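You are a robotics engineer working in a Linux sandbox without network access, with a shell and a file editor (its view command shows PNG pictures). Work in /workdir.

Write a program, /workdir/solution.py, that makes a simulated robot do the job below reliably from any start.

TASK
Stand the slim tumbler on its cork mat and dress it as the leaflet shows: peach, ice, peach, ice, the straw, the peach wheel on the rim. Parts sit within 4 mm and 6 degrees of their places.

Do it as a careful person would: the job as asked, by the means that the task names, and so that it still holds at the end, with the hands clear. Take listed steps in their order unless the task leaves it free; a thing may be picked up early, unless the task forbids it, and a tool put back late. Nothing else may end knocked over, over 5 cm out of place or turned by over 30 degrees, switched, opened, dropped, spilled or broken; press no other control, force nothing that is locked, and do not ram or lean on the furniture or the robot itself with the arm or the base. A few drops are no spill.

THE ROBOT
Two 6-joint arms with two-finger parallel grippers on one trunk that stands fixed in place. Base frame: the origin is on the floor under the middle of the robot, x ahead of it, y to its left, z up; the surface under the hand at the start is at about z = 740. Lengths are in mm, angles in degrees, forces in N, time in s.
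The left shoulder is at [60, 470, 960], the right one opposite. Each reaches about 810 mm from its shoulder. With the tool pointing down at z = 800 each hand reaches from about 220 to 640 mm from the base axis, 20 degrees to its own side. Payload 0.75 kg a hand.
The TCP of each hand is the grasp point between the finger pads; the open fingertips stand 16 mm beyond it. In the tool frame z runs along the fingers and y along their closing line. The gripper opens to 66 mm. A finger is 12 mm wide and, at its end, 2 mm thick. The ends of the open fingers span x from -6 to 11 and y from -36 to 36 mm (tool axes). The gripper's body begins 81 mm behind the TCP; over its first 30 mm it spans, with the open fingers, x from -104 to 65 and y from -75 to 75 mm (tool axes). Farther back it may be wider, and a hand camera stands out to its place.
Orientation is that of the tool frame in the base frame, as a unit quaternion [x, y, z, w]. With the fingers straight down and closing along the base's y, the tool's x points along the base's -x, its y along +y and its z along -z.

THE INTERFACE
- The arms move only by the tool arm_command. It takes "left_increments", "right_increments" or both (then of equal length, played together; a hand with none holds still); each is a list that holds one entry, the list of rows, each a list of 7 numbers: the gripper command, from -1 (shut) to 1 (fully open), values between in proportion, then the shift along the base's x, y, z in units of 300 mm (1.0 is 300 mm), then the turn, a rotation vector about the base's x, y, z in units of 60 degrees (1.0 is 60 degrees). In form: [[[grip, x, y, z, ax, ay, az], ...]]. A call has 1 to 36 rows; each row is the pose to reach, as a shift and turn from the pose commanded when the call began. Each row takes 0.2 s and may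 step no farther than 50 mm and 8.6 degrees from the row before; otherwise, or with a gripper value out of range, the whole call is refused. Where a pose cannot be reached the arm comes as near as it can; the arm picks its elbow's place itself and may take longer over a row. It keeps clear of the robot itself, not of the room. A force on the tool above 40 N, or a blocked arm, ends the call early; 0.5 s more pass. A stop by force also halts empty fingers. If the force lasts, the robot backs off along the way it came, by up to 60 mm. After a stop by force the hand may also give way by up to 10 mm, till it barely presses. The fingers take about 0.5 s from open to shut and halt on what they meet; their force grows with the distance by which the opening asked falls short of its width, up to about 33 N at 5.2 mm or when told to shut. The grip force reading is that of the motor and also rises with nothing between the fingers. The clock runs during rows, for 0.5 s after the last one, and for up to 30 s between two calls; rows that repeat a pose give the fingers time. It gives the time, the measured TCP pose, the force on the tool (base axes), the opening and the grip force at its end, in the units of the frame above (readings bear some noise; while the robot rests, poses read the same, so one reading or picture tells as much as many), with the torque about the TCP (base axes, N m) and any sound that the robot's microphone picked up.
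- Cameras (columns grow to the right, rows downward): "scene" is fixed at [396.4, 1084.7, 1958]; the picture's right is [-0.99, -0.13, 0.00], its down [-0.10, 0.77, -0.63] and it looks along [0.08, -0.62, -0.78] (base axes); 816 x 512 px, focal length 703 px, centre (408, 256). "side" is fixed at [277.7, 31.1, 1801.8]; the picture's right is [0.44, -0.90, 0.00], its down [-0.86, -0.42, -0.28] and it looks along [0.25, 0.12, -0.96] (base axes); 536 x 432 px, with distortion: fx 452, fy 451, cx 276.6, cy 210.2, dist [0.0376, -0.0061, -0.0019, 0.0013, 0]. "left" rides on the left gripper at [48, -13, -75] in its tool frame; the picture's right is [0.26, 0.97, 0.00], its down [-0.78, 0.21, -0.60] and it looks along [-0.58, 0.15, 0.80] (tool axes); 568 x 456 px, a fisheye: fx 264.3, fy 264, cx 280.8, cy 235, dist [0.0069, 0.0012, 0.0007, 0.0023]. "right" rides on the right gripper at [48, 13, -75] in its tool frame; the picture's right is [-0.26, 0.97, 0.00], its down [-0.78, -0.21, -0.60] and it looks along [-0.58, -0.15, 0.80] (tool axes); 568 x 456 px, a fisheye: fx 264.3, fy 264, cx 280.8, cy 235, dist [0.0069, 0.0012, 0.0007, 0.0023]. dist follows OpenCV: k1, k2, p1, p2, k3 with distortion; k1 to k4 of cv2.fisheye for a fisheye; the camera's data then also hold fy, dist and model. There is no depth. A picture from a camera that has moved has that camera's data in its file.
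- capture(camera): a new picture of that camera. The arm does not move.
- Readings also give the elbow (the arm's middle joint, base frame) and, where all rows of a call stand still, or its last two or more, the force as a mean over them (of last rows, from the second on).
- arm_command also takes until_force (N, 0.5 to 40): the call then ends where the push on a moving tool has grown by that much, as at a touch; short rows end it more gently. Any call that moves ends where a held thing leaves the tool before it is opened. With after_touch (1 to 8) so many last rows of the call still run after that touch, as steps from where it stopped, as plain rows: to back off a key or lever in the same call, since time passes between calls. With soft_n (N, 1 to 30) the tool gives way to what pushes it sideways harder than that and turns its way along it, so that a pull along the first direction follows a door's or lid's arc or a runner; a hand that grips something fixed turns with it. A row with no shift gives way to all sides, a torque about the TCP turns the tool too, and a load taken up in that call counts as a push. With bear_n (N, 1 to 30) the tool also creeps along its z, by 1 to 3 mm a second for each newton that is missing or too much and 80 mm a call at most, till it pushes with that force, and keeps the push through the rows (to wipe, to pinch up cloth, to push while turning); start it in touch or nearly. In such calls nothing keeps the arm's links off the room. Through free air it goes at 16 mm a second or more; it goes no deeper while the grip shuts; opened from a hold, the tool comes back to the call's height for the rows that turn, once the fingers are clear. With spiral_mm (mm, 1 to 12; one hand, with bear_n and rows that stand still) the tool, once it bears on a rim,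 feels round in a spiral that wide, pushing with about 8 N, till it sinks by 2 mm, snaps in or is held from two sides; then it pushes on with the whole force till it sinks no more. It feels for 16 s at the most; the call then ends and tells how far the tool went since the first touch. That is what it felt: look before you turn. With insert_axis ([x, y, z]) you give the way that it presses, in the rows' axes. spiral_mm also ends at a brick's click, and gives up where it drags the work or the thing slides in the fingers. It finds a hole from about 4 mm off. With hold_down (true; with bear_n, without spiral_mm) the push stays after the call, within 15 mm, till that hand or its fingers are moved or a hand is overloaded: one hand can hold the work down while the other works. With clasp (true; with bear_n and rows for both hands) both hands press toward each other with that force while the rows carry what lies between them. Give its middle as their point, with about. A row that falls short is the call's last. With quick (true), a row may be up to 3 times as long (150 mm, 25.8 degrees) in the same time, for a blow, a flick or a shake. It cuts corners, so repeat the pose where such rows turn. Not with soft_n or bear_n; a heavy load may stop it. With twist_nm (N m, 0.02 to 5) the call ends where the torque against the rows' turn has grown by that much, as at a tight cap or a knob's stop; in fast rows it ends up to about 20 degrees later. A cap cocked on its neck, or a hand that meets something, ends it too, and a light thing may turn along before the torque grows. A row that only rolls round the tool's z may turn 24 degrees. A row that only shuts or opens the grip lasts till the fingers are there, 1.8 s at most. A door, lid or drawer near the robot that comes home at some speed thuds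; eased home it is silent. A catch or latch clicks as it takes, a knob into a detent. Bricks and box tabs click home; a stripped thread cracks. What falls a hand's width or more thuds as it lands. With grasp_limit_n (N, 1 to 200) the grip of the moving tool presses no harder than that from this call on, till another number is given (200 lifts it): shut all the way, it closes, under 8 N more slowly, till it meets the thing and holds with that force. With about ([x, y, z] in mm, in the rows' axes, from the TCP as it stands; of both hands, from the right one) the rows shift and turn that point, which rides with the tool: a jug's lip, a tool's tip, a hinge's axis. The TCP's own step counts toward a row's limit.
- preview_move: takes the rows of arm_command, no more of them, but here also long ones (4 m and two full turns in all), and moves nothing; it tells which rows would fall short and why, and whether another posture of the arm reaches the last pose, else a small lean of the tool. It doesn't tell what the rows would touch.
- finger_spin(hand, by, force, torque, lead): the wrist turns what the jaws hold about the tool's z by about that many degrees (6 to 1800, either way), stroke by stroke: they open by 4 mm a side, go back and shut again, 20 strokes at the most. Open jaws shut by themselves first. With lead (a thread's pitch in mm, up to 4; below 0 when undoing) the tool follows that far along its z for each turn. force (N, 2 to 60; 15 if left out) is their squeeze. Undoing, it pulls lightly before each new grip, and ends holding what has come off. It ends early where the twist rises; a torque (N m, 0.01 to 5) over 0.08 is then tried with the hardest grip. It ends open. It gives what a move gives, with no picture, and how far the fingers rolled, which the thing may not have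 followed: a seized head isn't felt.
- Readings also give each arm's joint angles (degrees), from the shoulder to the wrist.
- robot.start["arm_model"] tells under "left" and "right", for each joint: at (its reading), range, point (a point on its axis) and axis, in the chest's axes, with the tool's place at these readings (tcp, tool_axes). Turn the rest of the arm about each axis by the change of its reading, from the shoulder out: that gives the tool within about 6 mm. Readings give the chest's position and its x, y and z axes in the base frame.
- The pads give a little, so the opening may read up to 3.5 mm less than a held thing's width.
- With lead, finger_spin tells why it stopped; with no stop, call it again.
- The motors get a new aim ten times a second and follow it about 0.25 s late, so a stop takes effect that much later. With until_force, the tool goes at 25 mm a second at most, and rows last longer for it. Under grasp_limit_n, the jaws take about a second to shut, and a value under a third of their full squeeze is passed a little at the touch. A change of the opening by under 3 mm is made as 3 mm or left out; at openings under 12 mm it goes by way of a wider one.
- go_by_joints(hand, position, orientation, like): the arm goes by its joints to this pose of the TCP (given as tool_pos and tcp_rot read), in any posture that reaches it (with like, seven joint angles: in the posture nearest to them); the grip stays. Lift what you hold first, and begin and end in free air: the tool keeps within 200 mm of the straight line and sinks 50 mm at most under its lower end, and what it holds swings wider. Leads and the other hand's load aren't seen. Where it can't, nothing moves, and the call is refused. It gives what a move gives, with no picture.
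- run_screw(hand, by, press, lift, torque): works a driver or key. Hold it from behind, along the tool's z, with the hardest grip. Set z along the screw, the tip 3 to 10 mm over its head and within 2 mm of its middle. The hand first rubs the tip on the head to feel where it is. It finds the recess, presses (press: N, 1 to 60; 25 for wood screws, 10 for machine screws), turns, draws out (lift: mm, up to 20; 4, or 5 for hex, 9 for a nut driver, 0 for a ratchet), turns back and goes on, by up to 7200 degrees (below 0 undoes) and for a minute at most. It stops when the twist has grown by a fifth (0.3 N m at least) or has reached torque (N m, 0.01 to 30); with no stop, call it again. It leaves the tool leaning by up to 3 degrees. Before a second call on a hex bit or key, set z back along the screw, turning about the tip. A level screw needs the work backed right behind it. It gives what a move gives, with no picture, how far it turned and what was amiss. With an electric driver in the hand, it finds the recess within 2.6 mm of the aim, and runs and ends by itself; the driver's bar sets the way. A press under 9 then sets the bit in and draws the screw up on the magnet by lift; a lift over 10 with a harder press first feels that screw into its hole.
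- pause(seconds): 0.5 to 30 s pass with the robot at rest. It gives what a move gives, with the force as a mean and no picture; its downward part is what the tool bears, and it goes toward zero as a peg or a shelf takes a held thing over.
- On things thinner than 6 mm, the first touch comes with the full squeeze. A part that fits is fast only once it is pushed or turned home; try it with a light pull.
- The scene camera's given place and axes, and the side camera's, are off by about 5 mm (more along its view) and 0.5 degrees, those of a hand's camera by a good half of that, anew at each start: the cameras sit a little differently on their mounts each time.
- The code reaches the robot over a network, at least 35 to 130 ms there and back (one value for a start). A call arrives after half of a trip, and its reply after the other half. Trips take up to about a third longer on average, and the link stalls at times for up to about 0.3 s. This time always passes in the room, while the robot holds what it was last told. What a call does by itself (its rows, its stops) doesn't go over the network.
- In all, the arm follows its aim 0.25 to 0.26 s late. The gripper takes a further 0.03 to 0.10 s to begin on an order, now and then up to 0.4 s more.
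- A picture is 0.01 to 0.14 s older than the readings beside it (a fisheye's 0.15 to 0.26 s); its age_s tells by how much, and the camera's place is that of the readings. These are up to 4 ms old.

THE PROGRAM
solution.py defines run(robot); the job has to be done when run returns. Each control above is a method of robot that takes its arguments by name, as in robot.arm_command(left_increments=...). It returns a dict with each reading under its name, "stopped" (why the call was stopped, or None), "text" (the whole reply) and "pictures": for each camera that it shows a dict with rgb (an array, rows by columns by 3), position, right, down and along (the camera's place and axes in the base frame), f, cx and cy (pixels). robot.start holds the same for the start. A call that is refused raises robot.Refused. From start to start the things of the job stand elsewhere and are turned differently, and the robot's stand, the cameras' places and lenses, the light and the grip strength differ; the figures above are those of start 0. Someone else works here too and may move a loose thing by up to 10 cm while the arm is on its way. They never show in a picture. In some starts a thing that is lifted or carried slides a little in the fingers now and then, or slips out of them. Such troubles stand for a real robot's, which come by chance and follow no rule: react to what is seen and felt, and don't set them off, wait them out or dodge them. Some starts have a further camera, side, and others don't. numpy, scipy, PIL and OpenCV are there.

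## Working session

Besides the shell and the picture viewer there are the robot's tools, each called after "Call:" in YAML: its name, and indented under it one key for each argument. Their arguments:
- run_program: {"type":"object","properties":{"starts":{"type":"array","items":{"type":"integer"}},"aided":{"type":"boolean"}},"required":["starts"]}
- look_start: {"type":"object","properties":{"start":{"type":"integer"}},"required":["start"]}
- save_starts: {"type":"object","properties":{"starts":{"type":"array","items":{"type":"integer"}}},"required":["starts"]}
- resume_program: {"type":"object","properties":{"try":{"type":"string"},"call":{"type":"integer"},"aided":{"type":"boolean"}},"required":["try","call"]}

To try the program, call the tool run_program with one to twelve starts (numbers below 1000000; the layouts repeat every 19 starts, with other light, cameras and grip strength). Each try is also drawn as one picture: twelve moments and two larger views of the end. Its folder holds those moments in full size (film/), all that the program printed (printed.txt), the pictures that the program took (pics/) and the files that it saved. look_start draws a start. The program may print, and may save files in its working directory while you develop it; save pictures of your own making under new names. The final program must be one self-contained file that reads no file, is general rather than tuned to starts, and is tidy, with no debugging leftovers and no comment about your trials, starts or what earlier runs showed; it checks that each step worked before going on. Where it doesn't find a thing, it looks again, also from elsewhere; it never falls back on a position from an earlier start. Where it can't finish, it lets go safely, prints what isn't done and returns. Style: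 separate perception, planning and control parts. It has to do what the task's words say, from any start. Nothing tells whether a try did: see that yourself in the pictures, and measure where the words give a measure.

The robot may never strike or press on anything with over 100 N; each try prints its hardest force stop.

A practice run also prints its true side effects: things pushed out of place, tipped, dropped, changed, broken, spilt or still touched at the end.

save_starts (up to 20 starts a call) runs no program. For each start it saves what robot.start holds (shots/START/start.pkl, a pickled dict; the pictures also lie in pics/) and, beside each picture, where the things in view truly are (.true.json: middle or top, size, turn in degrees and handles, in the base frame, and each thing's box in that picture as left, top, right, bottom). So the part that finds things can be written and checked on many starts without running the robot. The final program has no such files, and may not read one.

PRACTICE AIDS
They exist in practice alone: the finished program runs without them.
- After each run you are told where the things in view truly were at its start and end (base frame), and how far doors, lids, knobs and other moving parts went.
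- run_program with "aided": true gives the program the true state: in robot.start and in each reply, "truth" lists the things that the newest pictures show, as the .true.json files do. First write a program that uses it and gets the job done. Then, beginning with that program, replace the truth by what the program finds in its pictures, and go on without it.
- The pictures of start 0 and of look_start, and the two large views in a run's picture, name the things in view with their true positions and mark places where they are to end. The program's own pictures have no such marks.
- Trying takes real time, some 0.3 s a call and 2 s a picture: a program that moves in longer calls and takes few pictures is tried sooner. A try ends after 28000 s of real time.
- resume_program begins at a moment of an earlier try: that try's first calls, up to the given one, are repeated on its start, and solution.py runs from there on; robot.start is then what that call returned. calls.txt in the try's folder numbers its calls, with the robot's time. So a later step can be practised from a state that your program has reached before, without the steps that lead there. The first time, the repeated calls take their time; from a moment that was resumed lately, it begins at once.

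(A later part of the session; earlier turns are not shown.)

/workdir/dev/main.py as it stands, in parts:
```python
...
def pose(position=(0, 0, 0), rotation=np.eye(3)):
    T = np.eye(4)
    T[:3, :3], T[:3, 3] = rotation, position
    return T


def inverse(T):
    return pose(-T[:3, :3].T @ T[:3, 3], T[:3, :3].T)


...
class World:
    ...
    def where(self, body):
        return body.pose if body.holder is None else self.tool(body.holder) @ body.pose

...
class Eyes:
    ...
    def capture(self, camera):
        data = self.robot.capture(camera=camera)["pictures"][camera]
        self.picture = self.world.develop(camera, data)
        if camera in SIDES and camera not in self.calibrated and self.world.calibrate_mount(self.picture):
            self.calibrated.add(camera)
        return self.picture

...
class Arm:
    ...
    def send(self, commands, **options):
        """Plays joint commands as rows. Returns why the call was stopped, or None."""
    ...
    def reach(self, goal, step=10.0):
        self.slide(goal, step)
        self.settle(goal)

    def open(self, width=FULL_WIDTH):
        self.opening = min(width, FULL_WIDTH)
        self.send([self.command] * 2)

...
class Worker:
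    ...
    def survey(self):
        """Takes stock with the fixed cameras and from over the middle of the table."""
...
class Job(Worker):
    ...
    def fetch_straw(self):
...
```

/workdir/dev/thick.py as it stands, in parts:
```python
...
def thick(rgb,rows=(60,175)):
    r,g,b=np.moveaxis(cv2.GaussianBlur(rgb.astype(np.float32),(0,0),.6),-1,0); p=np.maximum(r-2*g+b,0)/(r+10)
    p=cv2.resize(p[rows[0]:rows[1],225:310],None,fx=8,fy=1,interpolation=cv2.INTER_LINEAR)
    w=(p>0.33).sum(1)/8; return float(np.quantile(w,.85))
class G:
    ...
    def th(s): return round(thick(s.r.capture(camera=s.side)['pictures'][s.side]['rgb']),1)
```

```bash
cd /workdir; sed -n 330,600p src/p2_perception.py; cat src/p4_planning.py
```

```text
    def true_joints(self):
        return self.joints + self.error_terms() @ self.errors

    def tool(self):
        """The tool's true pose, and its twist per unit of each error."""
        true, J, _ = self.kinematics.forward(self.true_joints())
        return true @ inverse(self.kinematics.forward(self.joints)[0]) @ self.reading, J @ self.error_terms()


class World:
    """A Kalman filter over the poses of the cameras and things and over the arms' errors."""
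    THINGS = {"mat": MAT, "glass": GLASS, "board": BOARD, "pan": PAN, "stand": STAND, "peach 1": PEACH,
              "peach 2": PEACH, "wheel": WHEEL, "ice 1": ICE, "ice 2": ICE, "straw": STRAW}

    def __init__(self, start):
        self.cov = np.zeros((0, 0))
        self.arms, self.cameras, self.told_mounts, self.gains = {}, {}, {}, {}
        for side in SIDES:
            spreads = np.r_[ArmModel.OFFSET, ArmModel.SAG, ArmModel.WOBBLE]
            self.arms[side] = ArmModel(start, side, self.add_unknowns(spreads))
        for name, data in start["pictures"].items():
            camera = self.cameras[name] = Body(name, None, self.add_unknowns(np.zeros(6)))
            told = Picture(name, data).pose
            if name in SIDES:
                self.told_mounts[name] = inverse(self.arms[name].reading) @ told
                self.put(camera, self.told_mounts[name], [3, 3, 3, 0.25, 0.25, 0.25], name)
            else:
                self.put(camera, told, [6, 6, 7, 0.5, 0.5, 0.5])
        self.things = {name: Body(name, kind, self.add_unknowns(np.zeros(6))) for name, kind in self.THINGS.items()}

    def add_unknowns(self, spreads):
        span = slice(len(self.cov), len(self.cov) + len(spreads))
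        self.cov = np.pad(self.cov, (0, len(spreads)))
        self.loosen(span, spreads)
        return span

    def loosen(self, span, spreads, lever=None):
        """Adds doubt. For a pose, the turns may be about a point that lies a lever short of its origin."""
        root = np.diag(spreads) if lever is None else twists_at(lever, np.diag(spreads))
        self.cov[span, span] += root @ root.T

    def put(self, body, T, spreads, holder=None):
        """Starts a body's estimate anew."""
        body.pose, body.holder = T, holder
        self.cov[body.span], self.cov[:, body.span] = 0, 0
        self.loosen(body.span, spreads)

    def lose(self, thing):
        if thing.pose is not None:
            thing.last_place = self.place(thing)
        thing.pose, thing.holder = None, None

    def known(self):
        return [thing for thing in self.things.values() if thing.pose is not None]

    def tool(self, side):
        return self.arms[side].tool()[0]

    def where(self, body):
        return body.pose if body.holder is None else self.tool(body.holder) @ body.pose

    def place(self, body):
        return self.where(body)[:3, 3]

    def load(self, side):
        return next((thing for thing in self.known() if thing.holder == side), None)

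    def read(self, reply):
        """Takes new readings. The farther an arm has moved, the less is known of its wobble."""
        for arm in self.arms.values():
            before = arm.joints
            arm.read(reply)
            kept = np.exp(-length(arm.joints - before) / 25 - 0.02)
            wobble = slice(arm.span.stop - 6, arm.span.stop)
            arm.errors[12:] *= kept
            self.cov[wobble] *= kept
            self.cov[:, wobble] *= kept
            self.loosen(wobble, ArmModel.WOBBLE * np.sqrt(1 - kept ** 2))

    def sensitivity(self, body, point):
        """The body's twist about a point for a unit of each unknown."""
        G = np.zeros((6, len(self.cov)))
        axes = np.eye(3)
        if body.holder is not None:
            arm = self.arms[body.holder]
            tool, J = arm.tool()
            G[:, arm.span], axes = twists_at(point - tool[:3, 3], J), tool[:3, :3]
        if body.span is not None:
            G[:, body.span] = twists_at(point - self.where(body)[:3, 3], np.kron(np.eye(2), axes))
        return G

    def correct(self, change):
        for arm in self.arms.values():
            arm.errors += change[arm.span]
        for body in [*self.cameras.values(), *self.known()]:
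            body.pose = nudged(body.pose, change[body.span])

    def develop(self, name, data):
        """Makes a Picture of a camera's data."""
        picture = Picture(name, data)
        if name in SIDES:
            self.arms[name].reading = picture.pose @ inverse(self.told_mounts[name])
        picture.pose = self.where(self.cameras[name])
        picture.field = picture.blind.copy()
        if name in SIDES:
            self.cover_fingers(picture, picture.blind, name)
        self.gains[name] = picture.balance(self.gains.get(name, np.ones(3, np.float32)))
        return picture

    def cover_fingers(self, picture, mask, side):
        for sign, part in itertools.product((-1, 1), range(len(FINGER_CUTS) - 1)):
            picture.cover(mask, placed(self.tool(side), finger_part(self.arms[side].width, sign, part)), 3)

    def ground(self, point):
        """The height of what a thing at this place would stand on."""
        for name, floor, reach in (("board", 0, (85, 55)), ("pan", -10, (68, 43)), ("mat", -MAT_RECESS, (8, 8))):
            base = self.things[name]
            if base.pose is not None and (abs(placed(inverse(base.pose), point)[:2]) < reach).all():
                return base.pose[2, 3] + floor
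        return TABLE

    def inside(self, name, points):
        """Which of the points lie within the glass or the stand."""
        vessel = self.things[name]
        if vessel.pose is None:
            return np.zeros(len(points), bool)
        local = placed(inverse(self.where(vessel)), points)
        return (np.hypot(local[:, 0], local[:, 1]) < GLASS_BORE) & (local[:, 2] < vessel.kind.bulk[:, 2].max())

    def hidden(self, picture, thing, T=None):
        """The mask of where the thing can't be made out: at pose T, or wherever it may be."""
        mask, pan = picture.blind.copy(), self.things["pan"]
        for side in set(SIDES) - {picture.camera, thing.holder}:
            self.cover_fingers(picture, mask, side)
        if thing.kind is STRAW and T is not None:
            points = placed(T, STRAW.bulk)
            if self.inside("stand", points).any():
                picture.cover(mask, points[self.inside("stand", points)], 10)
            return mask
        if thing.kind is ICE and pan.pose is not None:
            mask |= picture.region(placed(pan.pose, PAN.shape), 5) > picture.region(placed(pan.pose, PAN_FLOOR), 0)
        for other in self.known():
            at = self.where(other)
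            nearer = T is None or length(at[:3, 3] - picture.eye) < length(T[:3, 3] - picture.eye)
            if other is not thing and other.kind.tall and nearer:
                picture.cover(mask, placed(at, other.kind.bulk), 2)
        return mask

    def measure(self, picture, thing, hidden=None, search=True, part=None):
        """Fits a thing, or a part of it, to the picture and, if it fits, corrects the estimate.

        Returns True if it was seen, False if it is missing, and None if the picture does not tell.
        """
        camera = self.cameras[picture.camera]
        picture.pose, T = self.where(camera), self.where(thing)
        H = self.sensitivity(thing, T[:3, 3]) - self.sensitivity(camera, T[:3, 3])
        variances, axes = np.linalg.eigh(H @ self.cov @ H.T)
        spreads = np.sqrt(np.maximum(variances, 1e-8))
        if thing.kind is STRAW and self.inside("glass", placed(T, STRAW.bulk)).any():
            if thing.holder is not None:
                return None
            part = STRAW_END
        hidden = self.hidden(picture, thing, T) if hidden is None else hidden
        fit = thing.fit = match(picture, part or thing.kind, T, axes * spreads, hidden, search)
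        if fit.visible < 0.35 * thing.kind.share:
            return None
        if fit.values @ fit.values > 36:
            return False
        if fit.support < 0.5:
            return None if fit.contrast > 0.35 else False
        gain = self.cov @ H.T @ axes / spreads
        self.correct(gain @ fit.values)
        self.cov -= gain @ (np.eye(6) - fit.covariance) @ gain.T
        picture.pose = self.where(camera)
        return True

    def observe(self, picture, things):
        """Measures the things in turn. A large correction is refined in a second pass."""
        prior, before = self.cov.copy(), picture.pose
        seen = {thing: self.measure(picture, thing) for thing in things}
        if length(twist_between(before, picture.pose)[3:]) > 0.8:
            self.cov = prior
            for thing in sorted(things, key=lambda thing: not seen[thing]):
                seen[thing] = self.measure(picture, thing, search=not seen[thing])
        return seen

    def measure_foot(self, picture):
        """Measures the glass by where its foot hides the mat."""
        glass, mat = self.things["glass"], self.things["mat"]
        on_mat = cv2.erode(picture.region(placed(mat.pose, MAT.shape), 0), np.ones((9, 9)))
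        core = picture.region(placed(self.where(glass), np.vstack([ring(25, 22 - GLASS_HEIGHT), ring(25, 0)])), 0)
        return self.measure(picture, glass, picture.blind | 1 - on_mat | core, part=FOOT)

    def calibrate_mount(self, picture):
        """Finds how a hand's camera sits from where it shows the fingertips."""
        side = picture.camera
        width = self.arms[side].width
        prior = self.cov.copy()
        for search, sign in itertools.product((True, False), (-1, 1)):
            if sign < 0:
                self.cov = prior.copy()
            tip = Body("fingertip", Kind(finger_part(width, sign, 0), "dark", 60), None)
            tip.pose, tip.holder = np.eye(4), side
            hidden = picture.field.copy()
            picture.pose = self.where(self.cameras[side])
            picture.cover(hidden, placed(self.tool(side), finger_part(width, sign, 1)), 2)
            if not self.measure(picture, tip, hidden, search):
                return False
        return True


# ======================================================================================
# Perception: searching
# ======================================================================================

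WORK_AREA = ((280.0, -300.0), (820.0, 760.0))


def around(point, reach):
    return np.maximum(point[:2] - reach, WORK_AREA[0]), np.minimum(point[:2] + reach, WORK_AREA[1])


def blobs(picture, kind, z, area, hidden, count):
    """The likeliest places at height z for a blob of this kind."""
    cell = 2.0
    grid = np.stack(np.meshgrid(*(np.arange(a - 80, b + 80, cell) for a, b in zip(*area)), [z], indexing="ij"), -1)
    grid = grid[:, :, 0]
    uv = picture.pixels(grid).astype(np.float32)
    seen = (nearest(hidden, uv) == 0).astype(np.float32)
    shown = cv2.remap(picture.shown(kind), uv[..., 0], uv[..., 1], cv2.INTER_LINEAR) * seen
    r = np.hypot(*np.meshgrid(*[np.arange(-60, 61) * cell] * 2)) / kind.radius
    inside, outside = (abs(r - 0.95) < 0.15, abs(r - 1.5) < 0.2) if kind is GLASS else (r < 0.9, abs(r - 1.4) < 0.25)

    def mean(region):
        weights = region.astype(np.float32) / region.sum()
        return cv2.filter2D(shown, -1, weights) / np.maximum(cv2.filter2D(seen, -1, weights), 0.6)

    score = mean(inside) - mean(outside)
    score[((grid[..., :2] < area[0]) | (grid[..., :2] > area[1])).any(-1)] = 0
    places = []
    while len(places) < count and score.max() > 0.08:
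        places.append(grid[np.unravel_index(score.argmax(), score.shape)])
        score[np.linalg.norm(grid - places[-1], axis=-1) < kind.radius] = 0
    return places


def best_turn(picture, kind, place, spreads, hidden):
    """Fits a thing near a place, however it is turned. Returns a score and the pose."""
    root, best = np.diag(spreads), (0.0, None)
    for yaw in np.arange(0, kind.period or 1, 22.5):
        T = pose(place, turn(yaw * UP))
        fit = match(picture, kind, T, root, hidden)
        if fit.visible > 0.45 and fit.contrast * fit.support > best[0]:
            best = (fit.contrast * fit.support, nudged(T, root @ fit.values))
    return best


def candidates(picture, kind, z, area, hidden, count=6):
    """Upright things of this kind in the picture, best first, as (score, pose)."""
    slack = 0.15 * kind.radius + 2
    spreads = [slack, slack, 0.3, 0.3, 0.3, 5.0 if kind.period else 1e-3]
    found = [best_turn(picture, kind, place, spreads, hidden) for place in blobs(picture, kind, z, area, hidden, count)]
    return sorted(found, key=lambda item: -item[0])

# ======================================================================================
# Planning
# ======================================================================================

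FULL_WIDTH = 66.0


class Trouble(Exception):
    """A step did not work out."""


def hand_at(point, heading, lean, bank=0.0):
    """The pose with the pads at the point and the fingers leaning along the heading. Unbanked, they close level."""
    ahead, c, s = direction(heading), np.cos(np.radians(lean)), np.sin(np.radians(lean))
    x, z = -c * ahead - s * UP, s * ahead - c * UP
    R = turn(bank * ahead) @ np.array([x, np.cross(z, x), z]).T
    return pose(point - R @ PAD, R)


def holding(held, T, heading=None):
    """The hand's pose that brings its load to pose T. A round load is turned to give the hand this heading."""
    if heading is not None:
        T = T @ pose(rotation=turn((heading - heading_of(inverse(held))) * UP))
    return T @ inverse(held)


def centred(held, kind):
    """A thing's pose in the tool frame once the pads have closed on it."""
    if kind is STRAW:
        held = pose(PAD, turn_onto(held[:3, 2], held[:3, 2] * [1, 0, 1])) @ shifted(held, -PAD)
    if kind.period:
        face = max(np.vstack([held[:3, :3].T, -held[:3, :3].T]), key=lambda normal: normal[1])
        held = pose(held[:3, 3], turn_onto(face, [0, 1, 0]) @ held[:3, :3])
    return shifted(held, [0, -held[1, 3], 0])


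def heading_of(T):
    return bearing(T[:3, 1]) - 90


def widest_gap(obstacles):
    """The side of the glass on which the straw has most room. Obstacles are (points, how far they give way)."""
    hulls = [(cv2.convexHull(points[:, :2].astype(np.float32)), give) for points, give in obstacles]
    sides = np.arange(0, 360, 4.0)
    rooms = np.array([[give - cv2.pointPolygonTest(hull, (GLASS_BORE - STRAW_RADIUS) * direction(side)[:2], True)
                       for hull, give in hulls] for side in sides]) - STRAW_RADIUS
    risks = sum(np.roll(np.exp(-rooms / 1.5).sum(1), k) for k in range(-2, 3))
    print("gap", sides[np.argmin(risks)], rooms[np.argmin(risks)])  # dbg
    return float(sides[np.argmin(risks)])


@lru_cache(maxsize=64)
def hand_boxes(width):
    """Boxes round the gripper in the tool frame, as pairs of corners."""
    boxes = [((-108, -25, -150), (-30, 25, -80)), ((-42, -75, -140), (42, 75, -80)),
             ((35, -28, -110), (66, 28, -62)), ((-38, -38, -240), (38, 38, -140))]
    cuts = np.array([[z, *xs, ys[1]] for z, xs, ys in FINGER_CUTS[::-1]])
    levels = (16.4, 12, 8, 3, -3, -9, -15, -22, -30, -40, -52, -82)
    for z1, z0 in zip(levels, levels[1:]):
        x0, x1, thick = (np.interp(z0, cuts[:, 0], column) for column in cuts.T[1:])
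        boxes += [((x0, width / 2, z0), (x1, width / 2 + thick, z1)),
                  ((x0, -width / 2 - thick, z0), (x1, -width / 2, z1))]
    return np.array(boxes, float)


def box_points(boxes, spacing):
    return np.vstack([np.stack(np.meshgrid(*(np.linspace(a, b, 2 + int((b - a) / spacing)) for a, b in zip(*box))),
                               -1).reshape(-1, 3) for box in boxes])


def distance_to_boxes(points, boxes):
    outside = np.maximum(boxes[:, 0] - points[:, None], points[:, None] - boxes[:, 1])
    return float(np.sqrt((np.maximum(outside, 0) ** 2).sum(-1).min()))


class Planner:
    """Picks poses and routes for one arm."""
    LONGEST_REACH = 594.0   # from shoulder to wrist

    def __init__(self, world, side):
        self.world, self.side = world, side
        self.model = world.arms[side]
        self.kinematics = self.model.kinematics

    def outward(self, point):
        return bearing(point - self.kinematics.shoulder)

    def wrist(self, T):
        """The wrist's place as seen from the shoulder."""
        return placed(T, [0, 0, -200]) - self.kinematics.shoulder

    def within_reach(self, T):
        """The pose, drawn in toward the shoulder as far as is needed."""
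        wrist = self.wrist(T)
        excess = length(wrist[:2]) - np.sqrt((self.LONGEST_REACH - 3) ** 2 - wrist[2] ** 2)
        return shifted(T, -max(excess, 0) * direction(bearing(wrist)))

    def view(self, point, height, lean=15.0, swing=0.0):
        """A pose from which the hand's camera sees a point well."""
        heading = self.outward(point) + swing
        ahead = (height + 70) * np.tan(np.radians(lean + 8)) - 65
        return self.within_reach(hand_at(point + height * UP - ahead * direction(heading), heading, lean))

    def view_down(self, point):
        """A pose with the hand's camera at the point, from where it sees what is right below."""
        mount = self.world.cameras[self.side].pose[:3, 3]
        spin = pose(rotation=turn(-90 * UP))
        options = [(lean / 5, pose(point - T[:3, :3] @ mount, T[:3, :3]))
                   for lean in range(15, 45, 5) for T in [hand_at(point, self.outward(point), lean) @ spin]]
        return self.choose(options, FULL_WIDTH, rise=0.0)

    def present(self):
        return self.kinematics.solve(self.world.tool(self.side), self.model.true_joints())

    def posture(self, T):
        """The joints for a pose, with the elbow up and the wrist bent the usual way."""
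        joints = self.kinematics.solve(T, [-bearing(self.wrist(T)), 30, 70, 0, 60, 0])
        if joints[4] < 0:
            joints[3:] = joints[3] + 180, -joints[4], joints[5] + 180
        return wrapped(joints)

    def strain(self, T):
        """How awkward a pose is for the arm; infinite if it is out of reach."""
        reach = length(self.wrist(T))
        if reach > self.LONGEST_REACH:
            return np.inf
        joints, limits = self.posture(T), self.kinematics.limits
        miss = length(twist_between(self.kinematics.forward(joints)[0], T))
        if miss > 0.5 or joints[4] < 12 or (joints < limits[:, 0] + 8).any() or (joints > limits[:, 1] - 8).any():
            return np.inf
        return max(reach - 555, 0) / 4 + max(30 - joints[4], 0) / 2 + max(abs(joints[5]) - 60, 0) / 30

    def clearance(self, T, width, ignore=()):
        """The least gap that the hand and its load leave to the things and the table."""
        boxes, to_tool = hand_boxes(width), inverse(T)
        gaps = [placed(T, box_points(boxes, 1e3))[:, 2].min() - TABLE]
        loads = [placed(T @ thing.pose, thing.kind.bulk) for thing in self.world.known() if thing.holder == self.side]
        for thing in self.world.known():
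            if thing not in ignore and thing.holder != self.side:
                at, bulk = self.world.where(thing), thing.kind.bulk
                gaps.append(distance_to_boxes(placed(to_tool @ at, bulk), boxes))
                bounds = np.array([[bulk.min(0), bulk.max(0)]])
                gaps += [distance_to_boxes(placed(inverse(at), load), bounds) for load in loads]
        for other in self.world.arms.values():
            at = self.world.tool(other.side)
            if other is not self.model and length(at[:3, 3] - T[:3, 3]) < 350:
                gaps.append(distance_to_boxes(placed(to_tool @ at, box_points(hand_boxes(other.width), 25)), boxes))
        return min(gaps)

    def choose(self, options, width, ignore=(), rise=60.0):
        """The best of (cost, pose, ...) options that the hand can come down to from above."""
        best, best_cost = None, np.inf
        for option in sorted(options, key=lambda option: option[0]):
            cost, T = option[:2]
            if cost >= best_cost:
                break
            cost += max(self.strain(T), self.strain(shifted(T, rise * UP)))
            if cost < best_cost:
                gap = min(self.clearance(shifted(T, dz * UP), width, ignore) for dz in (0, rise / 2, rise))
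                cost += np.inf if gap < 2 else 2 * max(12 - gap, 0)
                if cost < best_cost:
                    best, best_cost = option, cost
        if best is None:
            raise Trouble("no pose is in reach and clear")
        return best[1:] if len(best) > 2 else best[1]

    def line(self, joints, goal, step=26.0):
        """Joint steps that take the tool straight to the goal."""
        start = self.kinematics.forward(joints)[0]
        way = twist_between(start, goal)
        count = int(np.ceil(max(length(way[:3]) / step, length(way[3:]) / min(5.5, step / 2), 1)))
        path = []
        for k in range(1, count + 1):
            joints = self.kinematics.solve(nudged(start, way * k / count), joints)
            path.append(joints)
        return path

    def sweep(self, joints, goal, step=26.0):
        """Even joint steps to the goal."""
        way = self.posture(goal) - joints
        speeds = np.array([self.kinematics.forward(joints + f * way)[1] @ way for f in np.linspace(0, 1, 7)])
        count = int(np.ceil(max(np.linalg.norm(speeds[:, :3], axis=1).max() / step,
                                np.linalg.norm(speeds[:, 3:], axis=1).max() / 5.5, abs(way).max() / 9, 1)))
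        return [joints + way * k / count for k in range(1, count + 1)]

    def route(self, goal, width, level=False, step=26.0, gap=14.0, ignore=()):
        """Up, across and down to the goal, as low as is clear. With level, a load stays upright."""
        joints, here = self.present(), self.world.tool(self.side)
        ends = min(self.clearance(here, width, ignore), self.clearance(goal, width, ignore))
        for height in max(here[2, 3], goal[2, 3]) + np.arange(0, 260, 15):
            first, second = (self.within_reach(shifted(T, (height - T[2, 3]) * UP)) for T in (here, goal))
            up = self.line(joints, first, step) if height > here[2, 3] + 1 else []
            across = (self.line if level else self.sweep)(up[-1] if up else joints, second, step)
            wanted = gap if height > max(here[2, 3], goal[2, 3]) else min(gap, max(ends - 1, 8))
            if all(self.clearance(self.kinematics.forward(q)[0], width, ignore) >= wanted for q in across):
                return up + across + (self.line(across[-1], goal, step) if height > goal[2, 3] + 1 else [])
        raise Trouble("no clear route")
```

```bash
cd /workdir; cat dev/thick.py; cat dev/x_straw.py; cat dev/harness.py; cat dev/stub.py; cat dev/res.sh; cat dev/build.py; ls runs | tail -30; cat runs/030_start4/calls.txt | tail -25
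```

```text
import numpy as np,cv2
def thick(rgb,rows=(60,175)):
    r,g,b=np.moveaxis(cv2.GaussianBlur(rgb.astype(np.float32),(0,0),.6),-1,0); p=np.maximum(r-2*g+b,0)/(r+10)
    p=cv2.resize(p[rows[0]:rows[1],225:310],None,fx=8,fy=1,interpolation=cv2.INTER_LINEAR)
    w=(p>0.33).sum(1)/8; return float(np.quantile(w,.85))
class G:
    def __init__(s,robot,side='right'): s.r=robot; s.side=side; s.t=robot.start['t']
    def __call__(s,w,n=3,**k):
        r=s.r.arm_command(**{s.side+'_increments':[[[w/33-1,0,0,0,0,0,0]]*n]},**k); e=r['t']-s.t-0.5-0.2*n; s.t=r['t']; s.rep=r
        return f"{w}={r[s.side+'_grip_width']}/{r[s.side+'_finger_force']}({e:.1f})"+(' STOP' if r['stopped'] else '')
    def th(s): return round(thick(s.r.capture(camera=s.side)['pictures'][s.side]['rgb']),1)
import sys,os; sys.path.insert(0,'/workdir/dev')
import harness, numpy as np
class Fin(Exception): pass
class Broken(Exception): pass
DEEP=6; LIM=2; ASKS=(4.2,4.2,4.2,3.9,3.9,3.9,3.6,3.6,3.6,3.3,3.3,3.3)
def entry(r):
    import main as m
    J=m.Job(r); J.survey(); arm=J.right; f=open('jaw.txt','w',buffering=1); take=J.take
    J.take=lambda a,t,choose,grip: take(a,t,lambda:choose()@m.pose((0,0,DEEP)),grip)
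    def pinch(w):
        o=[]
        for ask in ASKS:
            arm.open(12); t0=r.log[-1][2]['t']; arm.opening=ask; st=arm.send([arm.command]*3,grasp_limit_n=LIM); rep=r.log[-1][2]
            ff=rep['right_finger_force']; o.append(f"{ask}={arm.width}/{ff}({rep['t']-t0-1.1:.1f})"+(' STOP' if st else ''))
            if ff>1 or st: break
        print(*o,file=f); arm.send([arm.command],grasp_limit_n=200); arm.open(40)
        if st or ff<1: raise Broken
        J.world.loosen(J.straw.span,[4,4,0,2,2,0]); raise Fin
    arm.pinch=pinch
    for k in range(8):
        try: J.fetch_straw()
        except Fin: pass
        except Broken: break
def run(robot): harness.run(robot,entry)
import sys, pickle, shutil, traceback, time, numpy as np, builtins
np.set_printoptions(precision=1,suppress=True,linewidth=190)
QUIET=False
class Rec:
    def __init__(s,robot): s.r=robot; s.start=robot.start; s.Refused=robot.Refused; s.log=[]
    def __getattr__(s,name):
        def call(**kw):
            try: rep=getattr(s.r,name)(**kw)
            except s.Refused as e: s.log.append((name,kw,('refused',str(e)))); raise
            s.log.append((name,kw,rep))
            if rep.get('stopped'): print('  STOP',rep['stopped'])
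            return rep
        return call
def run(robot,entry=None):
    shutil.copy('/workdir/dev/main.py','main_used.py')
    import main
    r=Rec(robot); pr=builtins.print; t0=time.process_time()
    dbg=open('dbg.txt','w')
    def p(*a,**k):
        pr(f'[{len(r.log)}]',*a,file=dbg,flush=True)
        if not QUIET and str(a[0]).startswith(('Try','Not','slid')): pr(f'[{len(r.log)}]',*a,**k)
    main.print=p
    try: (entry or main.run)(r)
    except Exception: traceback.print_exc(file=sys.stdout)
    finally:
        pr('calls',len(r.log),'pics',sum(l[0]=='capture' for l in r.log),'cpu',round(time.process_time()-t0))
        pickle.dump((r.start,r.log),open('log.pkl','wb'))

KINDS='MAT GLASS BOARD PAN STAND PEACH ICE WHEEL STRAW'.split()
def save_state(m,job,path):
    class P(pickle.Pickler):
        def persistent_id(s,o):
            if o is job.robot: return 'robot'
            if isinstance(o,m.Kind):
                for k in KINDS:
                    if o is getattr(m,k): return k
    pic=job.eyes.picture; job.eyes.picture=None
    P(open(path,'wb')).dump(job); job.eyes.picture=pic
def load_state(m,robot,path):
    class U(pickle.Unpickler):
        def persistent_load(s,k): return robot if k=='robot' else getattr(m,k)
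    return U(open(path,'rb')).load()
def with_states(r):
    import main as m
    orig=m.Job.complete
    def complete(job,step):
        ok=orig(job,step); save_state(m,job,f'state_{len(r.log)}.pkl'); return ok
    m.Job.complete=complete
    try: m.run(r)
    finally: m.Job.complete=orig
def resumer(path,first,last=99,prep=None):
    def entry(r):
        import main as m
        job=load_state(m,r,path); open('resume.txt','w').write(repr((path,first,last)))
        steps=job.steps; job.steps=lambda:steps()[first:last]
        if prep: prep(m,job)
        orig=m.Job.complete
        def complete(j,step):
            ok=orig(j,step); s=j.__dict__.pop('steps'); save_state(m,j,f'state_{len(r.log)}.pkl'); j.steps=s; return ok
        m.Job.complete=complete
        try: job.run()
        finally: m.Job.complete=orig
    return entry
import sys; sys.path.insert(0,'/workdir/dev')
import harness
def run(robot): harness.run(robot,harness.with_states)
#!/bin/bash
# res.sh RUNFOLDER CALL FIRST [LAST]
cat > /workdir/solution.py <<F
import sys; sys.path.insert(0,'/workdir/dev')
import harness
def run(robot): harness.run(robot,harness.resumer('/workdir/runs/$1/state_$2.pkl',$3,${4:-99}))
F
import glob,sys
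src='\n'.join(open(f).read().rstrip('\n')+'\n\n' for f in sorted(glob.glob('/workdir/src/p*.py'))).rstrip('\n')+'\n'
open('/workdir/dev/main.py','w').write(src)
if 'final' in sys.argv: open('/workdir/solution.py','w').write(''.join(l for l in src.splitlines(True) if not l.rstrip().endswith('# dbg')))
026_start2
027_start2
028_start0
028_start1
028_start3
028_start4
029_start0
029_start4
030_start0
030_start1
030_start3
030_start4
031_start0
032_start0
033_start0
033_start4
034_start1
034_start4
035_start4
036_start0
037_start4
038_start0
039_start4
040_start4
041_start4
042_start0
042_start3
042_start4
043_start4
044_start4
4 13.2 s arm_command
5 15.2 s arm_command
6 15.2 s capture
7 19.6 s arm_command
8 19.6 s capture
9 21.4 s arm_command
10 21.5 s capture
11 22.9 s arm_command
12 23.0 s capture
13 25.6 s arm_command
14 26.6 s arm_command
15 27.6 s arm_command
16 28.5 s arm_command
17 29.5 s arm_command
18 29.5 s capture
19 30.6 s arm_command
20 31.7 s arm_command
21 33.3 s arm_command
22 34.4 s arm_command
23 35.8 s arm_command
24 36.9 s arm_command
25 38.1 s arm_command
26 39.3 s arm_command
27 40.7 s arm_command
28 42.0 s arm_command
```

```bash
cd /workdir; cat > solution.py <<'F'
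import sys; sys.path.insert(0,'/workdir/dev')
import numpy as np
from thick import *
from scipy.spatial.transform import Rotation as R
def run(robot):
    g=G(robot); st=robot.start; p0=np.array(st['right_tool_pos']); z=R.from_quat(st['right_tcp_rot']).as_matrix()[:,2]
    print('th',g.th(),z.round(2)); now=[0.0]
    def go(d,w=14):
        v=(d-now[0])*z/300; now[0]=d
        r=robot.arm_command(right_increments=[[[w/33-1,*(v*k/4),0,0,0] for k in (1,2,3,4,4,4)]]); g.t=r['t']
        return ((np.array(r['right_tool_pos'])-p0)@R.from_quat(st['right_tcp_rot']).as_matrix()).round(1)
    for d in (36,30,25,20,15,10):
        g(14); print(d,go(d),g(0,3,grasp_limit_n=4),g(0,3),end=' '); g.th(); g(14); go(0); print('th',g.th())
F
```

```text
(no output)
```

Call:
resume_program:
  try: "030_start4"
  call: 20
  aided: true

```text
start 4: the program ran to its end; ended at 91 s after 49 calls; force stops 0; side effects: pg straw broken; picture: runs/045_start4/film.png
truly, at the start (base frame, mm): rimmed cork mat middle [574.0, 240.0, 745.0], turned -114.0 degrees; slim sugared tumbler middle [684.0, 384.0, 820.0], turned -123.0 degrees; peach piece middle [458.0, 144.0, 764.0], turned -99.0 degrees; ice block middle [592.0, 536.0, 760.0], turned -95.0 degrees; peach piece middle [489.0, 84.0, 764.0], turned -119.0 degrees; ice block middle [578.0, 479.0, 760.0], turned -109.0 degrees; peach wheel middle [444.0, 37.0, 786.0], turned -111.0 degrees; striped straw middle [574.0, -179.0, 841.0], turned -74.0 degrees; garnish board middle [462.0, 84.0, 761.0], turned -111.0 degrees; wooden straw stand middle [571.0, -178.0, 765.0], turned -74.0 degrees; steel ice pan middle [587.0, 508.0, 746.0], turned -103.0 degrees
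truly, at the end (base frame, mm): rimmed cork mat middle [574.0, 240.0, 745.0], turned -114.0 degrees; slim sugared tumbler middle [684.0, 384.0, 820.0], turned -123.0 degrees; peach piece middle [458.0, 144.0, 764.0], turned -99.0 degrees; ice block middle [592.0, 536.0, 760.0], turned -95.0 degrees; peach piece middle [489.0, 84.0, 764.0], turned -119.0 degrees; ice block middle [578.0, 479.0, 760.0], turned -109.0 degrees; peach wheel middle [444.0, 37.0, 786.0], turned -111.0 degrees; striped straw middle [572.0, -182.0, 841.0], turned -72.0 degrees; wooden straw stand middle [573.0, -178.0, 765.0], turned -74.0 degrees; garnish board middle [462.0, 84.0, 761.0], turned -111.0 degrees; steel ice pan middle [587.0, 508.0, 746.0], turned -103.0 degrees; cocktail cherry middle [396.0, -561.0, 753.0], turned -78.0 degrees; peach cube middle [349.0, -548.0, 753.0], turned -105.0 degrees
th 15.1 [ 0.5   0.79 -0.35]
36 [-7.6  1.9 30.7] 0=0.0/6.9(0.7) 0=0.0/7.1(0.0) th 14.9
30 [-8.5  0.5 24.1] 0=0.0/19.6(0.6) 0=0.0/19.4(0.1) th 12.1
25 [-9.1  0.8 19.5] 0=0.0/21.1(0.7) 0=0.0/20.6(-0.0) th 10.9
20 [-8.9  0.8 14.1] 0=0.0/23.3(0.7) 0=0.0/23.6(0.0) th 10.5
15 [-9.   0.6  9.5] 0=0.0/24.6(0.6) 0=0.0/24.6(0.1) th 9.9
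10 [-6.5  0.5  4.7] 0=0.0/25.3(0.7) 0=0.0/25.9(0.0) th 9.2
```

```bash
cd /workdir; cat > dev/x_wedge.py <<'F'
import sys,os; sys.path.insert(0,'/workdir/dev')
import harness, numpy as np
from thick import thick
class Fin(Exception): pass
def entry(r):
    import main as m
    J=m.Job(r); J.survey(); arm=J.right
    def shut():
        arm.opening=0; arm.send([arm.command]*3); rep=r.log[-1][2]; return f"{arm.width}/{rep['right_finger_force']}"
    def th(): return round(thick(r.capture(camera='right')['pictures']['right']['rgb']),1)
    print('empty',shut()); arm.open(14); print('empty',shut()); arm.open()
    def pinch(w):
        base=arm.tool; arm.open(14); S=m.inverse(base)@J.where(J.straw); print('th',th(),'axis',S[:3,2].round(2)*100,S[:3,3])
        for d in (36,33,31,29.5,28,26.5,25,23.5,22):
            arm.reach(base@m.pose((0,0,d))); e=(m.inverse(base)@arm.tool)[:3,3]
            o=shut(); r.capture(camera='right'); arm.open(14); o2=shut(); arm.open(14); arm.reach(base); print(d,e,o,o2,th())
        raise Fin
    arm.pinch=pinch
    try: J.fetch_straw()
    except Fin: pass
def run(robot): harness.run(robot,entry)
F
cp dev/x_wedge.py solution.py; python dev/build.py
```

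```text
(no output)
```

Call:
run_program:
  starts: [4,0]
  aided: true

```text
start 4: the program ran to its end; ended at 153 s after 137 calls; force stops 0; side effects: pg straw broken; picture: runs/046_start4/film.png
truly, at the start (base frame, mm): rimmed cork mat middle [574.0, 240.0, 745.0], turned -114.0 degrees; slim sugared tumbler middle [684.0, 384.0, 820.0], turned -123.0 degrees; peach piece middle [458.0, 144.0, 764.0], turned -99.0 degrees; ice block middle [592.0, 536.0, 760.0], turned -95.0 degrees; peach piece middle [489.0, 84.0, 764.0], turned -119.0 degrees; ice block middle [578.0, 479.0, 760.0], turned -109.0 degrees; peach wheel middle [444.0, 37.0, 786.0], turned -111.0 degrees; striped straw middle [574.0, -179.0, 841.0], turned -74.0 degrees; garnish board middle [462.0, 84.0, 761.0], turned -111.0 degrees; wooden straw stand middle [571.0, -178.0, 765.0], turned -74.0 degrees; steel ice pan middle [587.0, 508.0, 746.0], turned -103.0 degrees
truly, at the end (base frame, mm): rimmed cork mat middle [574.0, 240.0, 745.0], turned -114.0 degrees; slim sugared tumbler middle [684.0, 384.0, 820.0], turned -123.0 degrees; peach piece middle [458.0, 144.0, 764.0], turned -99.0 degrees; ice block middle [592.0, 536.0, 760.0], turned -95.0 degrees; peach piece middle [489.0, 84.0, 764.0], turned -119.0 degrees; ice block middle [578.0, 479.0, 760.0], turned -109.0 degrees; peach wheel middle [444.0, 37.0, 786.0], turned -111.0 degrees; striped straw middle [574.0, -183.0, 841.0], turned -73.0 degrees; wooden straw stand middle [573.0, -178.0, 765.0], turned -74.0 degrees; garnish board middle [462.0, 84.0, 761.0], turned -111.0 degrees; steel ice pan middle [587.0, 508.0, 746.0], turned -103.0 degrees; cocktail cherry middle [396.0, -561.0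, 753.0], turned -78.0 degrees; peach cube middle [349.0, -548.0, 753.0], turned -105.0 degrees
empty 0.0/24.5
empty 0.0/25.8
th 15.0 axis [-94.   0. -35.] [ 2.9 -0.1 12.4]
36 [-0.5  0.6 35.7] 0.0/25.6 0.0/26.0 14.2
33 [-0.9  0.1 33.4] 0.0/25.8 0.0/25.6 13.4
31 [ 1.8 -0.6 31. ] 0.0/25.8 0.0/26.7 11.9
29.5 [-0.1 -0.7 29.6] 0.0/25.6 0.0/25.9 12.1
28 [-0.3 -0.6 28.2] 0.0/25.7 0.0/25.7 12.2
26.5 [ 0.2  0.4 27. ] 0.0/25.7 0.0/25.9 12.2
25 [ 0.7 -0.4 25.6] 0.0/25.7 0.0/26.3 12.2
23.5 [ 0.4  0.6 23.6] 0.0/26.6 0.0/25.9 11.6
22 [ 0.4 -0.7 22.3] 0.0/26.0 0.0/26.3 10.8
calls 137 pics 25 cpu 5

start 0: the program ran to its end; ended at 148 s after 130 calls; force stops 0; side effects: pg straw broken; picture: runs/046_start0/film.png
truly, at the start (base frame, mm): rimmed cork mat middle [588.0, 239.0, 745.0], turned -75.0 degrees; slim sugared tumbler middle [538.0, 382.0, 820.0], turned -92.0 degrees; peach piece middle [418.0, 125.0, 764.0], turned -91.0 degrees; ice block middle [678.0, 501.0, 760.0], turned -112.0 degrees; peach piece middle [456.0, 69.0, 764.0], turned -111.0 degrees; ice block middle [647.0, 450.0, 760.0], turned -126.0 degrees; peach wheel middle [418.0, 17.0, 786.0], turned -103.0 degrees; striped straw middle [611.0, -86.0, 841.0], turned -90.0 degrees; garnish board middle [430.0, 65.0, 761.0], turned -103.0 degrees
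truly, at the end (base frame, mm): rimmed cork mat middle [588.0, 239.0, 745.0], turned -75.0 degrees; slim sugared tumbler middle [538.0, 382.0, 820.0], turned -92.0 degrees; peach piece middle [418.0, 125.0, 764.0], turned -91.0 degrees; ice block middle [678.0, 501.0, 760.0], turned -112.0 degrees; peach piece middle [456.0, 69.0, 764.0], turned -111.0 degrees; ice block middle [647.0, 450.0, 760.0], turned -126.0 degrees; peach wheel middle [418.0, 17.0, 786.0], turned -103.0 degrees; striped straw middle [615.0, -88.0, 841.0], turned -85.0 degrees; wooden straw stand middle [609.0, -84.0, 765.0], turned -90.0 degrees; garnish board middle [430.0, 65.0, 761.0], turned -103.0 degrees; leaflet middle [874.0, 166.0, 873.0], turned -107.0 degrees; steel ice pan middle [665.0, 475.0, 746.0], turned -120.0 degrees
empty 0.0/24.6
empty 0.0/25.7
th 13.8 axis [-94.   0. -35.] [ 2.   0.2 11.3]
36 [ 0.3 -0.7 36.1] 0.0/25.9 0.0/25.6 10.4
33 [ 0.7 -0.3 32.9] 0.0/26.3 0.0/25.9 9.1
31 [-0.4  0.1 30.7] 0.0/26.3 0.0/27.0 8.6
29.5 [ 0.3 -0.1 29.7] 0.0/27.6 0.0/27.2 7.8
28 [ 0.3 -0.4 28.4] 0.0/26.9 0.0/27.1 7.8
26.5 [ 0.  -0.6 26.6] 0.0/28.5 0.0/28.6 7.4
25 [ 0.1  0.1 24.7] 0.0/30.1 0.0/28.5 7.1
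23.5 [-1.1  0.1 23.5] 0.0/30.5 0.0/29.0 7.0
22 [-0.2 -0.1 22. ] 0.0/31.1 0.0/31.3 6.8
calls 130 pics 26 cpu 5
```

```bash
cd /workdir; cat > dev/x_ask.py <<'F'
import sys,os; sys.path.insert(0,'/workdir/dev')
import harness, numpy as np
from thick import thick
class Fin(Exception): pass
ASK=6.0; N=60
def entry(r):
    import main as m
    J=m.Job(r); J.survey(); arm=J.right; f=open('jaw.txt','w',buffering=1)
    def th(): return round(thick(r.capture(camera='right')['pictures']['right']['rgb']),1)
    def pinch(w):
        arm.open(13); print('th',th(),file=f)
        for k in range(N):
            t0=r.log[-1][2].get('t',0); arm.opening=ASK; st=arm.send([arm.command]*3); rep=r.log[-1][2]; ex=rep['t']-t0-1.1
            print(f"{arm.width}/{rep['right_finger_force']}"+(f"({ex:.1f})" if 0.25<ex<5 else '')+(' STOP' if st else ''),end=' ',file=f)
            arm.open(13)
            if k%15==14: print('th',th(),file=f)
        raise Fin
    arm.pinch=pinch
    try: J.fetch_straw()
    except Fin: pass
def run(robot): harness.run(robot,entry)
F
cp dev/x_ask.py solution.py
```

```text
(no output)
```

Call:
run_program:
  starts: [4,0,3]
  aided: true

```text
start 4: the program ran to its end; ended at 176 s after 143 calls; force stops 0; side effects: none; picture: runs/047_start4/film.png
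truly, at the start (base frame, mm): rimmed cork mat middle [574.0, 240.0, 745.0], turned -114.0 degrees; slim sugared tumbler middle [684.0, 384.0, 820.0], turned -123.0 degrees; peach piece middle [458.0, 144.0, 764.0], turned -99.0 degrees; ice block middle [592.0, 536.0, 760.0], turned -95.0 degrees; peach piece middle [489.0, 84.0, 764.0], turned -119.0 degrees; ice block middle [578.0, 479.0, 760.0], turned -109.0 degrees; peach wheel middle [444.0, 37.0, 786.0], turned -111.0 degrees; striped straw middle [574.0, -179.0, 841.0], turned -74.0 degrees; garnish board middle [462.0, 84.0, 761.0], turned -111.0 degrees; wooden straw stand middle [571.0, -178.0, 765.0], turned -74.0 degrees; steel ice pan middle [587.0, 508.0, 746.0], turned -103.0 degrees
truly, at the end (base frame, mm): rimmed cork mat middle [574.0, 240.0, 745.0], turned -114.0 degrees; slim sugared tumbler middle [684.0, 384.0, 820.0], turned -123.0 degrees; peach piece middle [458.0, 144.0, 764.0], turned -99.0 degrees; ice block middle [592.0, 536.0, 760.0], turned -95.0 degrees; peach piece middle [489.0, 84.0, 764.0], turned -119.0 degrees; ice block middle [578.0, 479.0, 760.0], turned -109.0 degrees; peach wheel middle [444.0, 37.0, 786.0], turned -111.0 degrees; striped straw middle [579.0, -175.0, 841.0], turned -85.0 degrees; wooden straw stand middle [576.0, -177.0, 765.0], turned -75.0 degrees; garnish board middle [462.0, 84.0, 761.0], turned -111.0 degrees; steel ice pan middle [587.0, 508.0, 746.0], turned -103.0 degrees; cocktail cherry middle [396.0, -561.0, 753.0], turned -78.0 degrees; peach cube middle [349.0, -548.0, 753.0], turned -105.0 degrees
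calls 143 pics 11 cpu 5

start 0: the program ran to its end; ended at 185 s after 149 calls; force stops 0; side effects: none; picture: runs/047_start0/film.png
truly, at the start (base frame, mm): rimmed cork mat middle [588.0, 239.0, 745.0], turned -75.0 degrees; slim sugared tumbler middle [538.0, 382.0, 820.0], turned -92.0 degrees; peach piece middle [418.0, 125.0, 764.0], turned -91.0 degrees; ice block middle [678.0, 501.0, 760.0], turned -112.0 degrees; peach piece middle [456.0, 69.0, 764.0], turned -111.0 degrees; ice block middle [647.0, 450.0, 760.0], turned -126.0 degrees; peach wheel middle [418.0, 17.0, 786.0], turned -103.0 degrees; striped straw middle [611.0, -86.0, 841.0], turned -90.0 degrees; garnish board middle [430.0, 65.0, 761.0], turned -103.0 degrees
truly, at the end (base frame, mm): rimmed cork mat middle [588.0, 239.0, 745.0], turned -75.0 degrees; slim sugared tumbler middle [538.0, 382.0, 820.0], turned -92.0 degrees; peach piece middle [418.0, 125.0, 764.0], turned -91.0 degrees; ice block middle [678.0, 501.0, 760.0], turned -112.0 degrees; peach piece middle [456.0, 69.0, 764.0], turned -111.0 degrees; ice block middle [647.0, 450.0, 760.0], turned -126.0 degrees; peach wheel middle [418.0, 17.0, 786.0], turned -103.0 degrees; striped straw middle [608.0, -90.0, 841.0], turned -116.0 degrees; wooden straw stand middle [609.0, -86.0, 765.0], turned -90.0 degrees; garnish board middle [430.0, 65.0, 761.0], turned -103.0 degrees; leaflet middle [874.0, 166.0, 873.0], turned -107.0 degrees; steel ice pan middle [665.0, 475.0, 746.0], turned -120.0 degrees
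calls 149 pics 11 cpu 4

start 3: the program ran to its end; ended at 178 s after 144 calls; force stops 0; side effects: none; picture: runs/047_start3/film.png
truly, at the start (base frame, mm): rimmed cork mat middle [563.0, 213.0, 745.0], turned -118.0 degrees; slim sugared tumbler middle [519.0, 400.0, 820.0], turned -82.0 degrees; peach piece middle [405.0, 117.0, 764.0], turned -127.0 degrees; ice block middle [598.0, 549.0, 760.0], turned -62.0 degrees; peach piece middle [403.0, 49.0, 764.0], turned -147.0 degrees; ice block middle [618.0, 493.0, 760.0], turned -76.0 degrees; peach wheel middle [342.0, 29.0, 786.0], turned -139.0 degrees; striped straw middle [495.0, -83.0, 841.0], turned -134.0 degrees; garnish board middle [380.0, 62.0, 761.0], turned -139.0 degrees; wooden straw stand middle [494.0, -80.0, 765.0], turned -134.0 degrees
truly, at the end (base frame, mm): rimmed cork mat middle [563.0, 213.0, 745.0], turned -118.0 degrees; slim sugared tumbler middle [519.0, 400.0, 820.0], turned -82.0 degrees; peach piece middle [405.0, 117.0, 764.0], turned -127.0 degrees; ice block middle [598.0, 549.0, 760.0], turned -62.0 degrees; peach piece middle [403.0, 49.0, 764.0], turned -147.0 degrees; ice block middle [618.0, 493.0, 760.0], turned -76.0 degrees; peach wheel middle [342.0, 29.0, 786.0], turned -139.0 degrees; striped straw middle [495.0, -85.0, 841.0], turned -144.0 degrees; wooden straw stand middle [496.0, -81.0, 765.0], turned -135.0 degrees; garnish board middle [380.0, 62.0, 761.0], turned -139.0 degrees; steel ice pan middle [610.0, 523.0, 746.0], turned -70.0 degrees; leaflet middle [867.0, 157.0, 873.0], turned -105.0 degrees
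calls 144 pics 11 cpu 5
```

```bash
cd /workdir; tail -n 9 runs/047_*/jaw.txt
```

```text
==> runs/047_start0/jaw.txt <==
th 14.9
6.0/0.0 6.0/0.0(0.3) 6.0/0.0(0.3) 6.0/0.0(0.3) 6.0/0.1 6.0/0.0 6.0/0.0(0.3) 6.0/0.1(0.3) 6.0/0.1(0.3) 6.0/0.1(0.3) 6.0/0.1(0.3) 6.0/0.0 6.0/0.0(0.3) 6.3/0.0(0.3) 6.3/0.1(0.3) th 14.5
6.6/0.1 5.7/1.1 5.7/1.0 5.7/0.9 5.7/0.8 5.7/0.4(0.3) 5.7/0.8(0.3) 5.7/0.8(0.3) 5.7/1.3 5.7/1.0 5.7/0.7 5.7/1.2 5.7/1.0 5.7/1.2(0.5) 5.7/1.0 th 15.8
5.7/1.3 5.7/0.8(0.3) 5.7/0.9 5.7/1.2 5.7/1.9 5.7/1.3(0.3) 5.7/1.5 5.7/0.7(0.3) 5.7/1.1 5.7/1.7(0.3) 5.7/1.2 5.7/1.9 5.7/1.4 5.7/1.7 5.7/1.3 th 15.6
5.7/1.7 5.7/0.8 5.7/1.8 5.7/1.7 5.4/1.2 5.4/1.5 5.4/1.8(0.3) 5.4/1.4 5.4/1.8(0.5) 6.9/0.0 6.0/0.1 6.0/0.1 6.0/0.1 5.7/0.2 5.7/0.0 th 15.9

==> runs/047_start3/jaw.txt <==
th 15.9
6.1/0.1 6.1/0.0 6.1/0.2 6.1/0.1(0.3) 6.1/0.1(0.3) 6.5/0.1(0.3) 6.8/0.1(0.3) 5.8/0.0 5.8/0.1 5.8/0.1 5.8/0.4 5.8/0.1(0.3) 5.8/0.2(0.3) 5.8/0.7(0.3) 5.8/0.7 th 16.1
5.8/1.0 5.8/0.5(0.3) 5.8/1.0 5.8/0.8 5.4/1.3 5.4/1.5(0.3) 5.4/1.2 5.4/2.0 5.4/1.8(0.3) 5.4/1.6(0.3) 5.4/1.8 6.8/0.1(0.3) 6.1/0.1 6.1/0.1 6.1/0.0 th 16.4
6.1/0.1 6.1/0.0 6.5/0.0 6.8/0.2 5.8/0.2 5.8/1.0 5.8/0.9 5.4/1.1 5.4/1.3 5.4/1.9(0.3) 5.4/1.9 5.4/1.4 5.4/1.8 5.4/2.1 6.8/0.1 th 16.5
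6.1/0.0 6.1/0.0 6.1/0.1 6.1/0.0 6.1/0.0 6.1/0.1(0.3) 6.5/0.0 6.8/0.1 5.8/0.8 5.8/0.9 5.8/1.0(0.3) 5.4/1.5 5.4/0.9 5.4/1.6 5.4/1.1(0.3) th 16.6

==> runs/047_start4/jaw.txt <==
th 15.1
6.0/0.1 6.0/0.0 6.0/0.1 6.0/0.2 6.0/0.0 6.2/0.0 6.5/0.2 7.0/0.1 6.0/0.5 6.0/0.3(0.4) 6.0/0.0 6.0/0.0 5.8/0.0 5.8/0.3 5.8/0.3 th 15.1
5.8/0.8 5.5/0.9 5.5/0.5(0.3) 5.8/1.8 5.5/0.9 5.5/1.6 5.5/1.1 5.5/1.6 5.5/1.5(0.3) 5.5/1.2(0.3) 5.5/1.6(0.3) 5.5/1.6(0.3) 5.5/1.6(0.5) 7.0/0.1(0.5) 6.0/0.1(0.3) th 15.1
6.0/0.1 6.0/0.1 6.0/0.0 6.2/0.1(0.3) 6.2/0.0(0.3) 6.7/0.1(0.3) 5.5/0.6(0.3) 5.5/1.1(0.3) 5.5/1.3 5.5/1.4 5.5/1.2 5.5/1.1(0.3) 5.5/1.8 5.5/2.0 5.5/2.2 th 15.2
5.5/1.5 5.5/1.5 5.5/1.3 5.5/1.5(0.3) 5.5/1.0 5.5/1.6(0.3) 5.5/1.3 5.5/1.3 7.0/0.0 6.0/0.0 6.0/0.0 6.0/0.1 6.0/0.2 6.0/0.0 6.0/0.0 th 15.0
```

```bash
cd /workdir; sed -i 's/^ASK=6.0; N=60/ASK=5.8; N=60/; s/^            arm.open(13)$/            arm.open(13+(k*0.77)%2)/' dev/x_ask.py; cp dev/x_ask.py solution.py; grep -n "arm.open\|^ASK" solution.py
```

```text
5:ASK=5.8; N=60
11:        arm.open(13); print('th',th(),file=f)
13:            t0=r.log[-1][2].get('t',0); arm.opening=ASK; st=arm.send([arm.command]*3); rep=r.log[-1][2]; ex=rep['t']-t0-1.1
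15:            arm.open(13+(k*0.77)%2)
```

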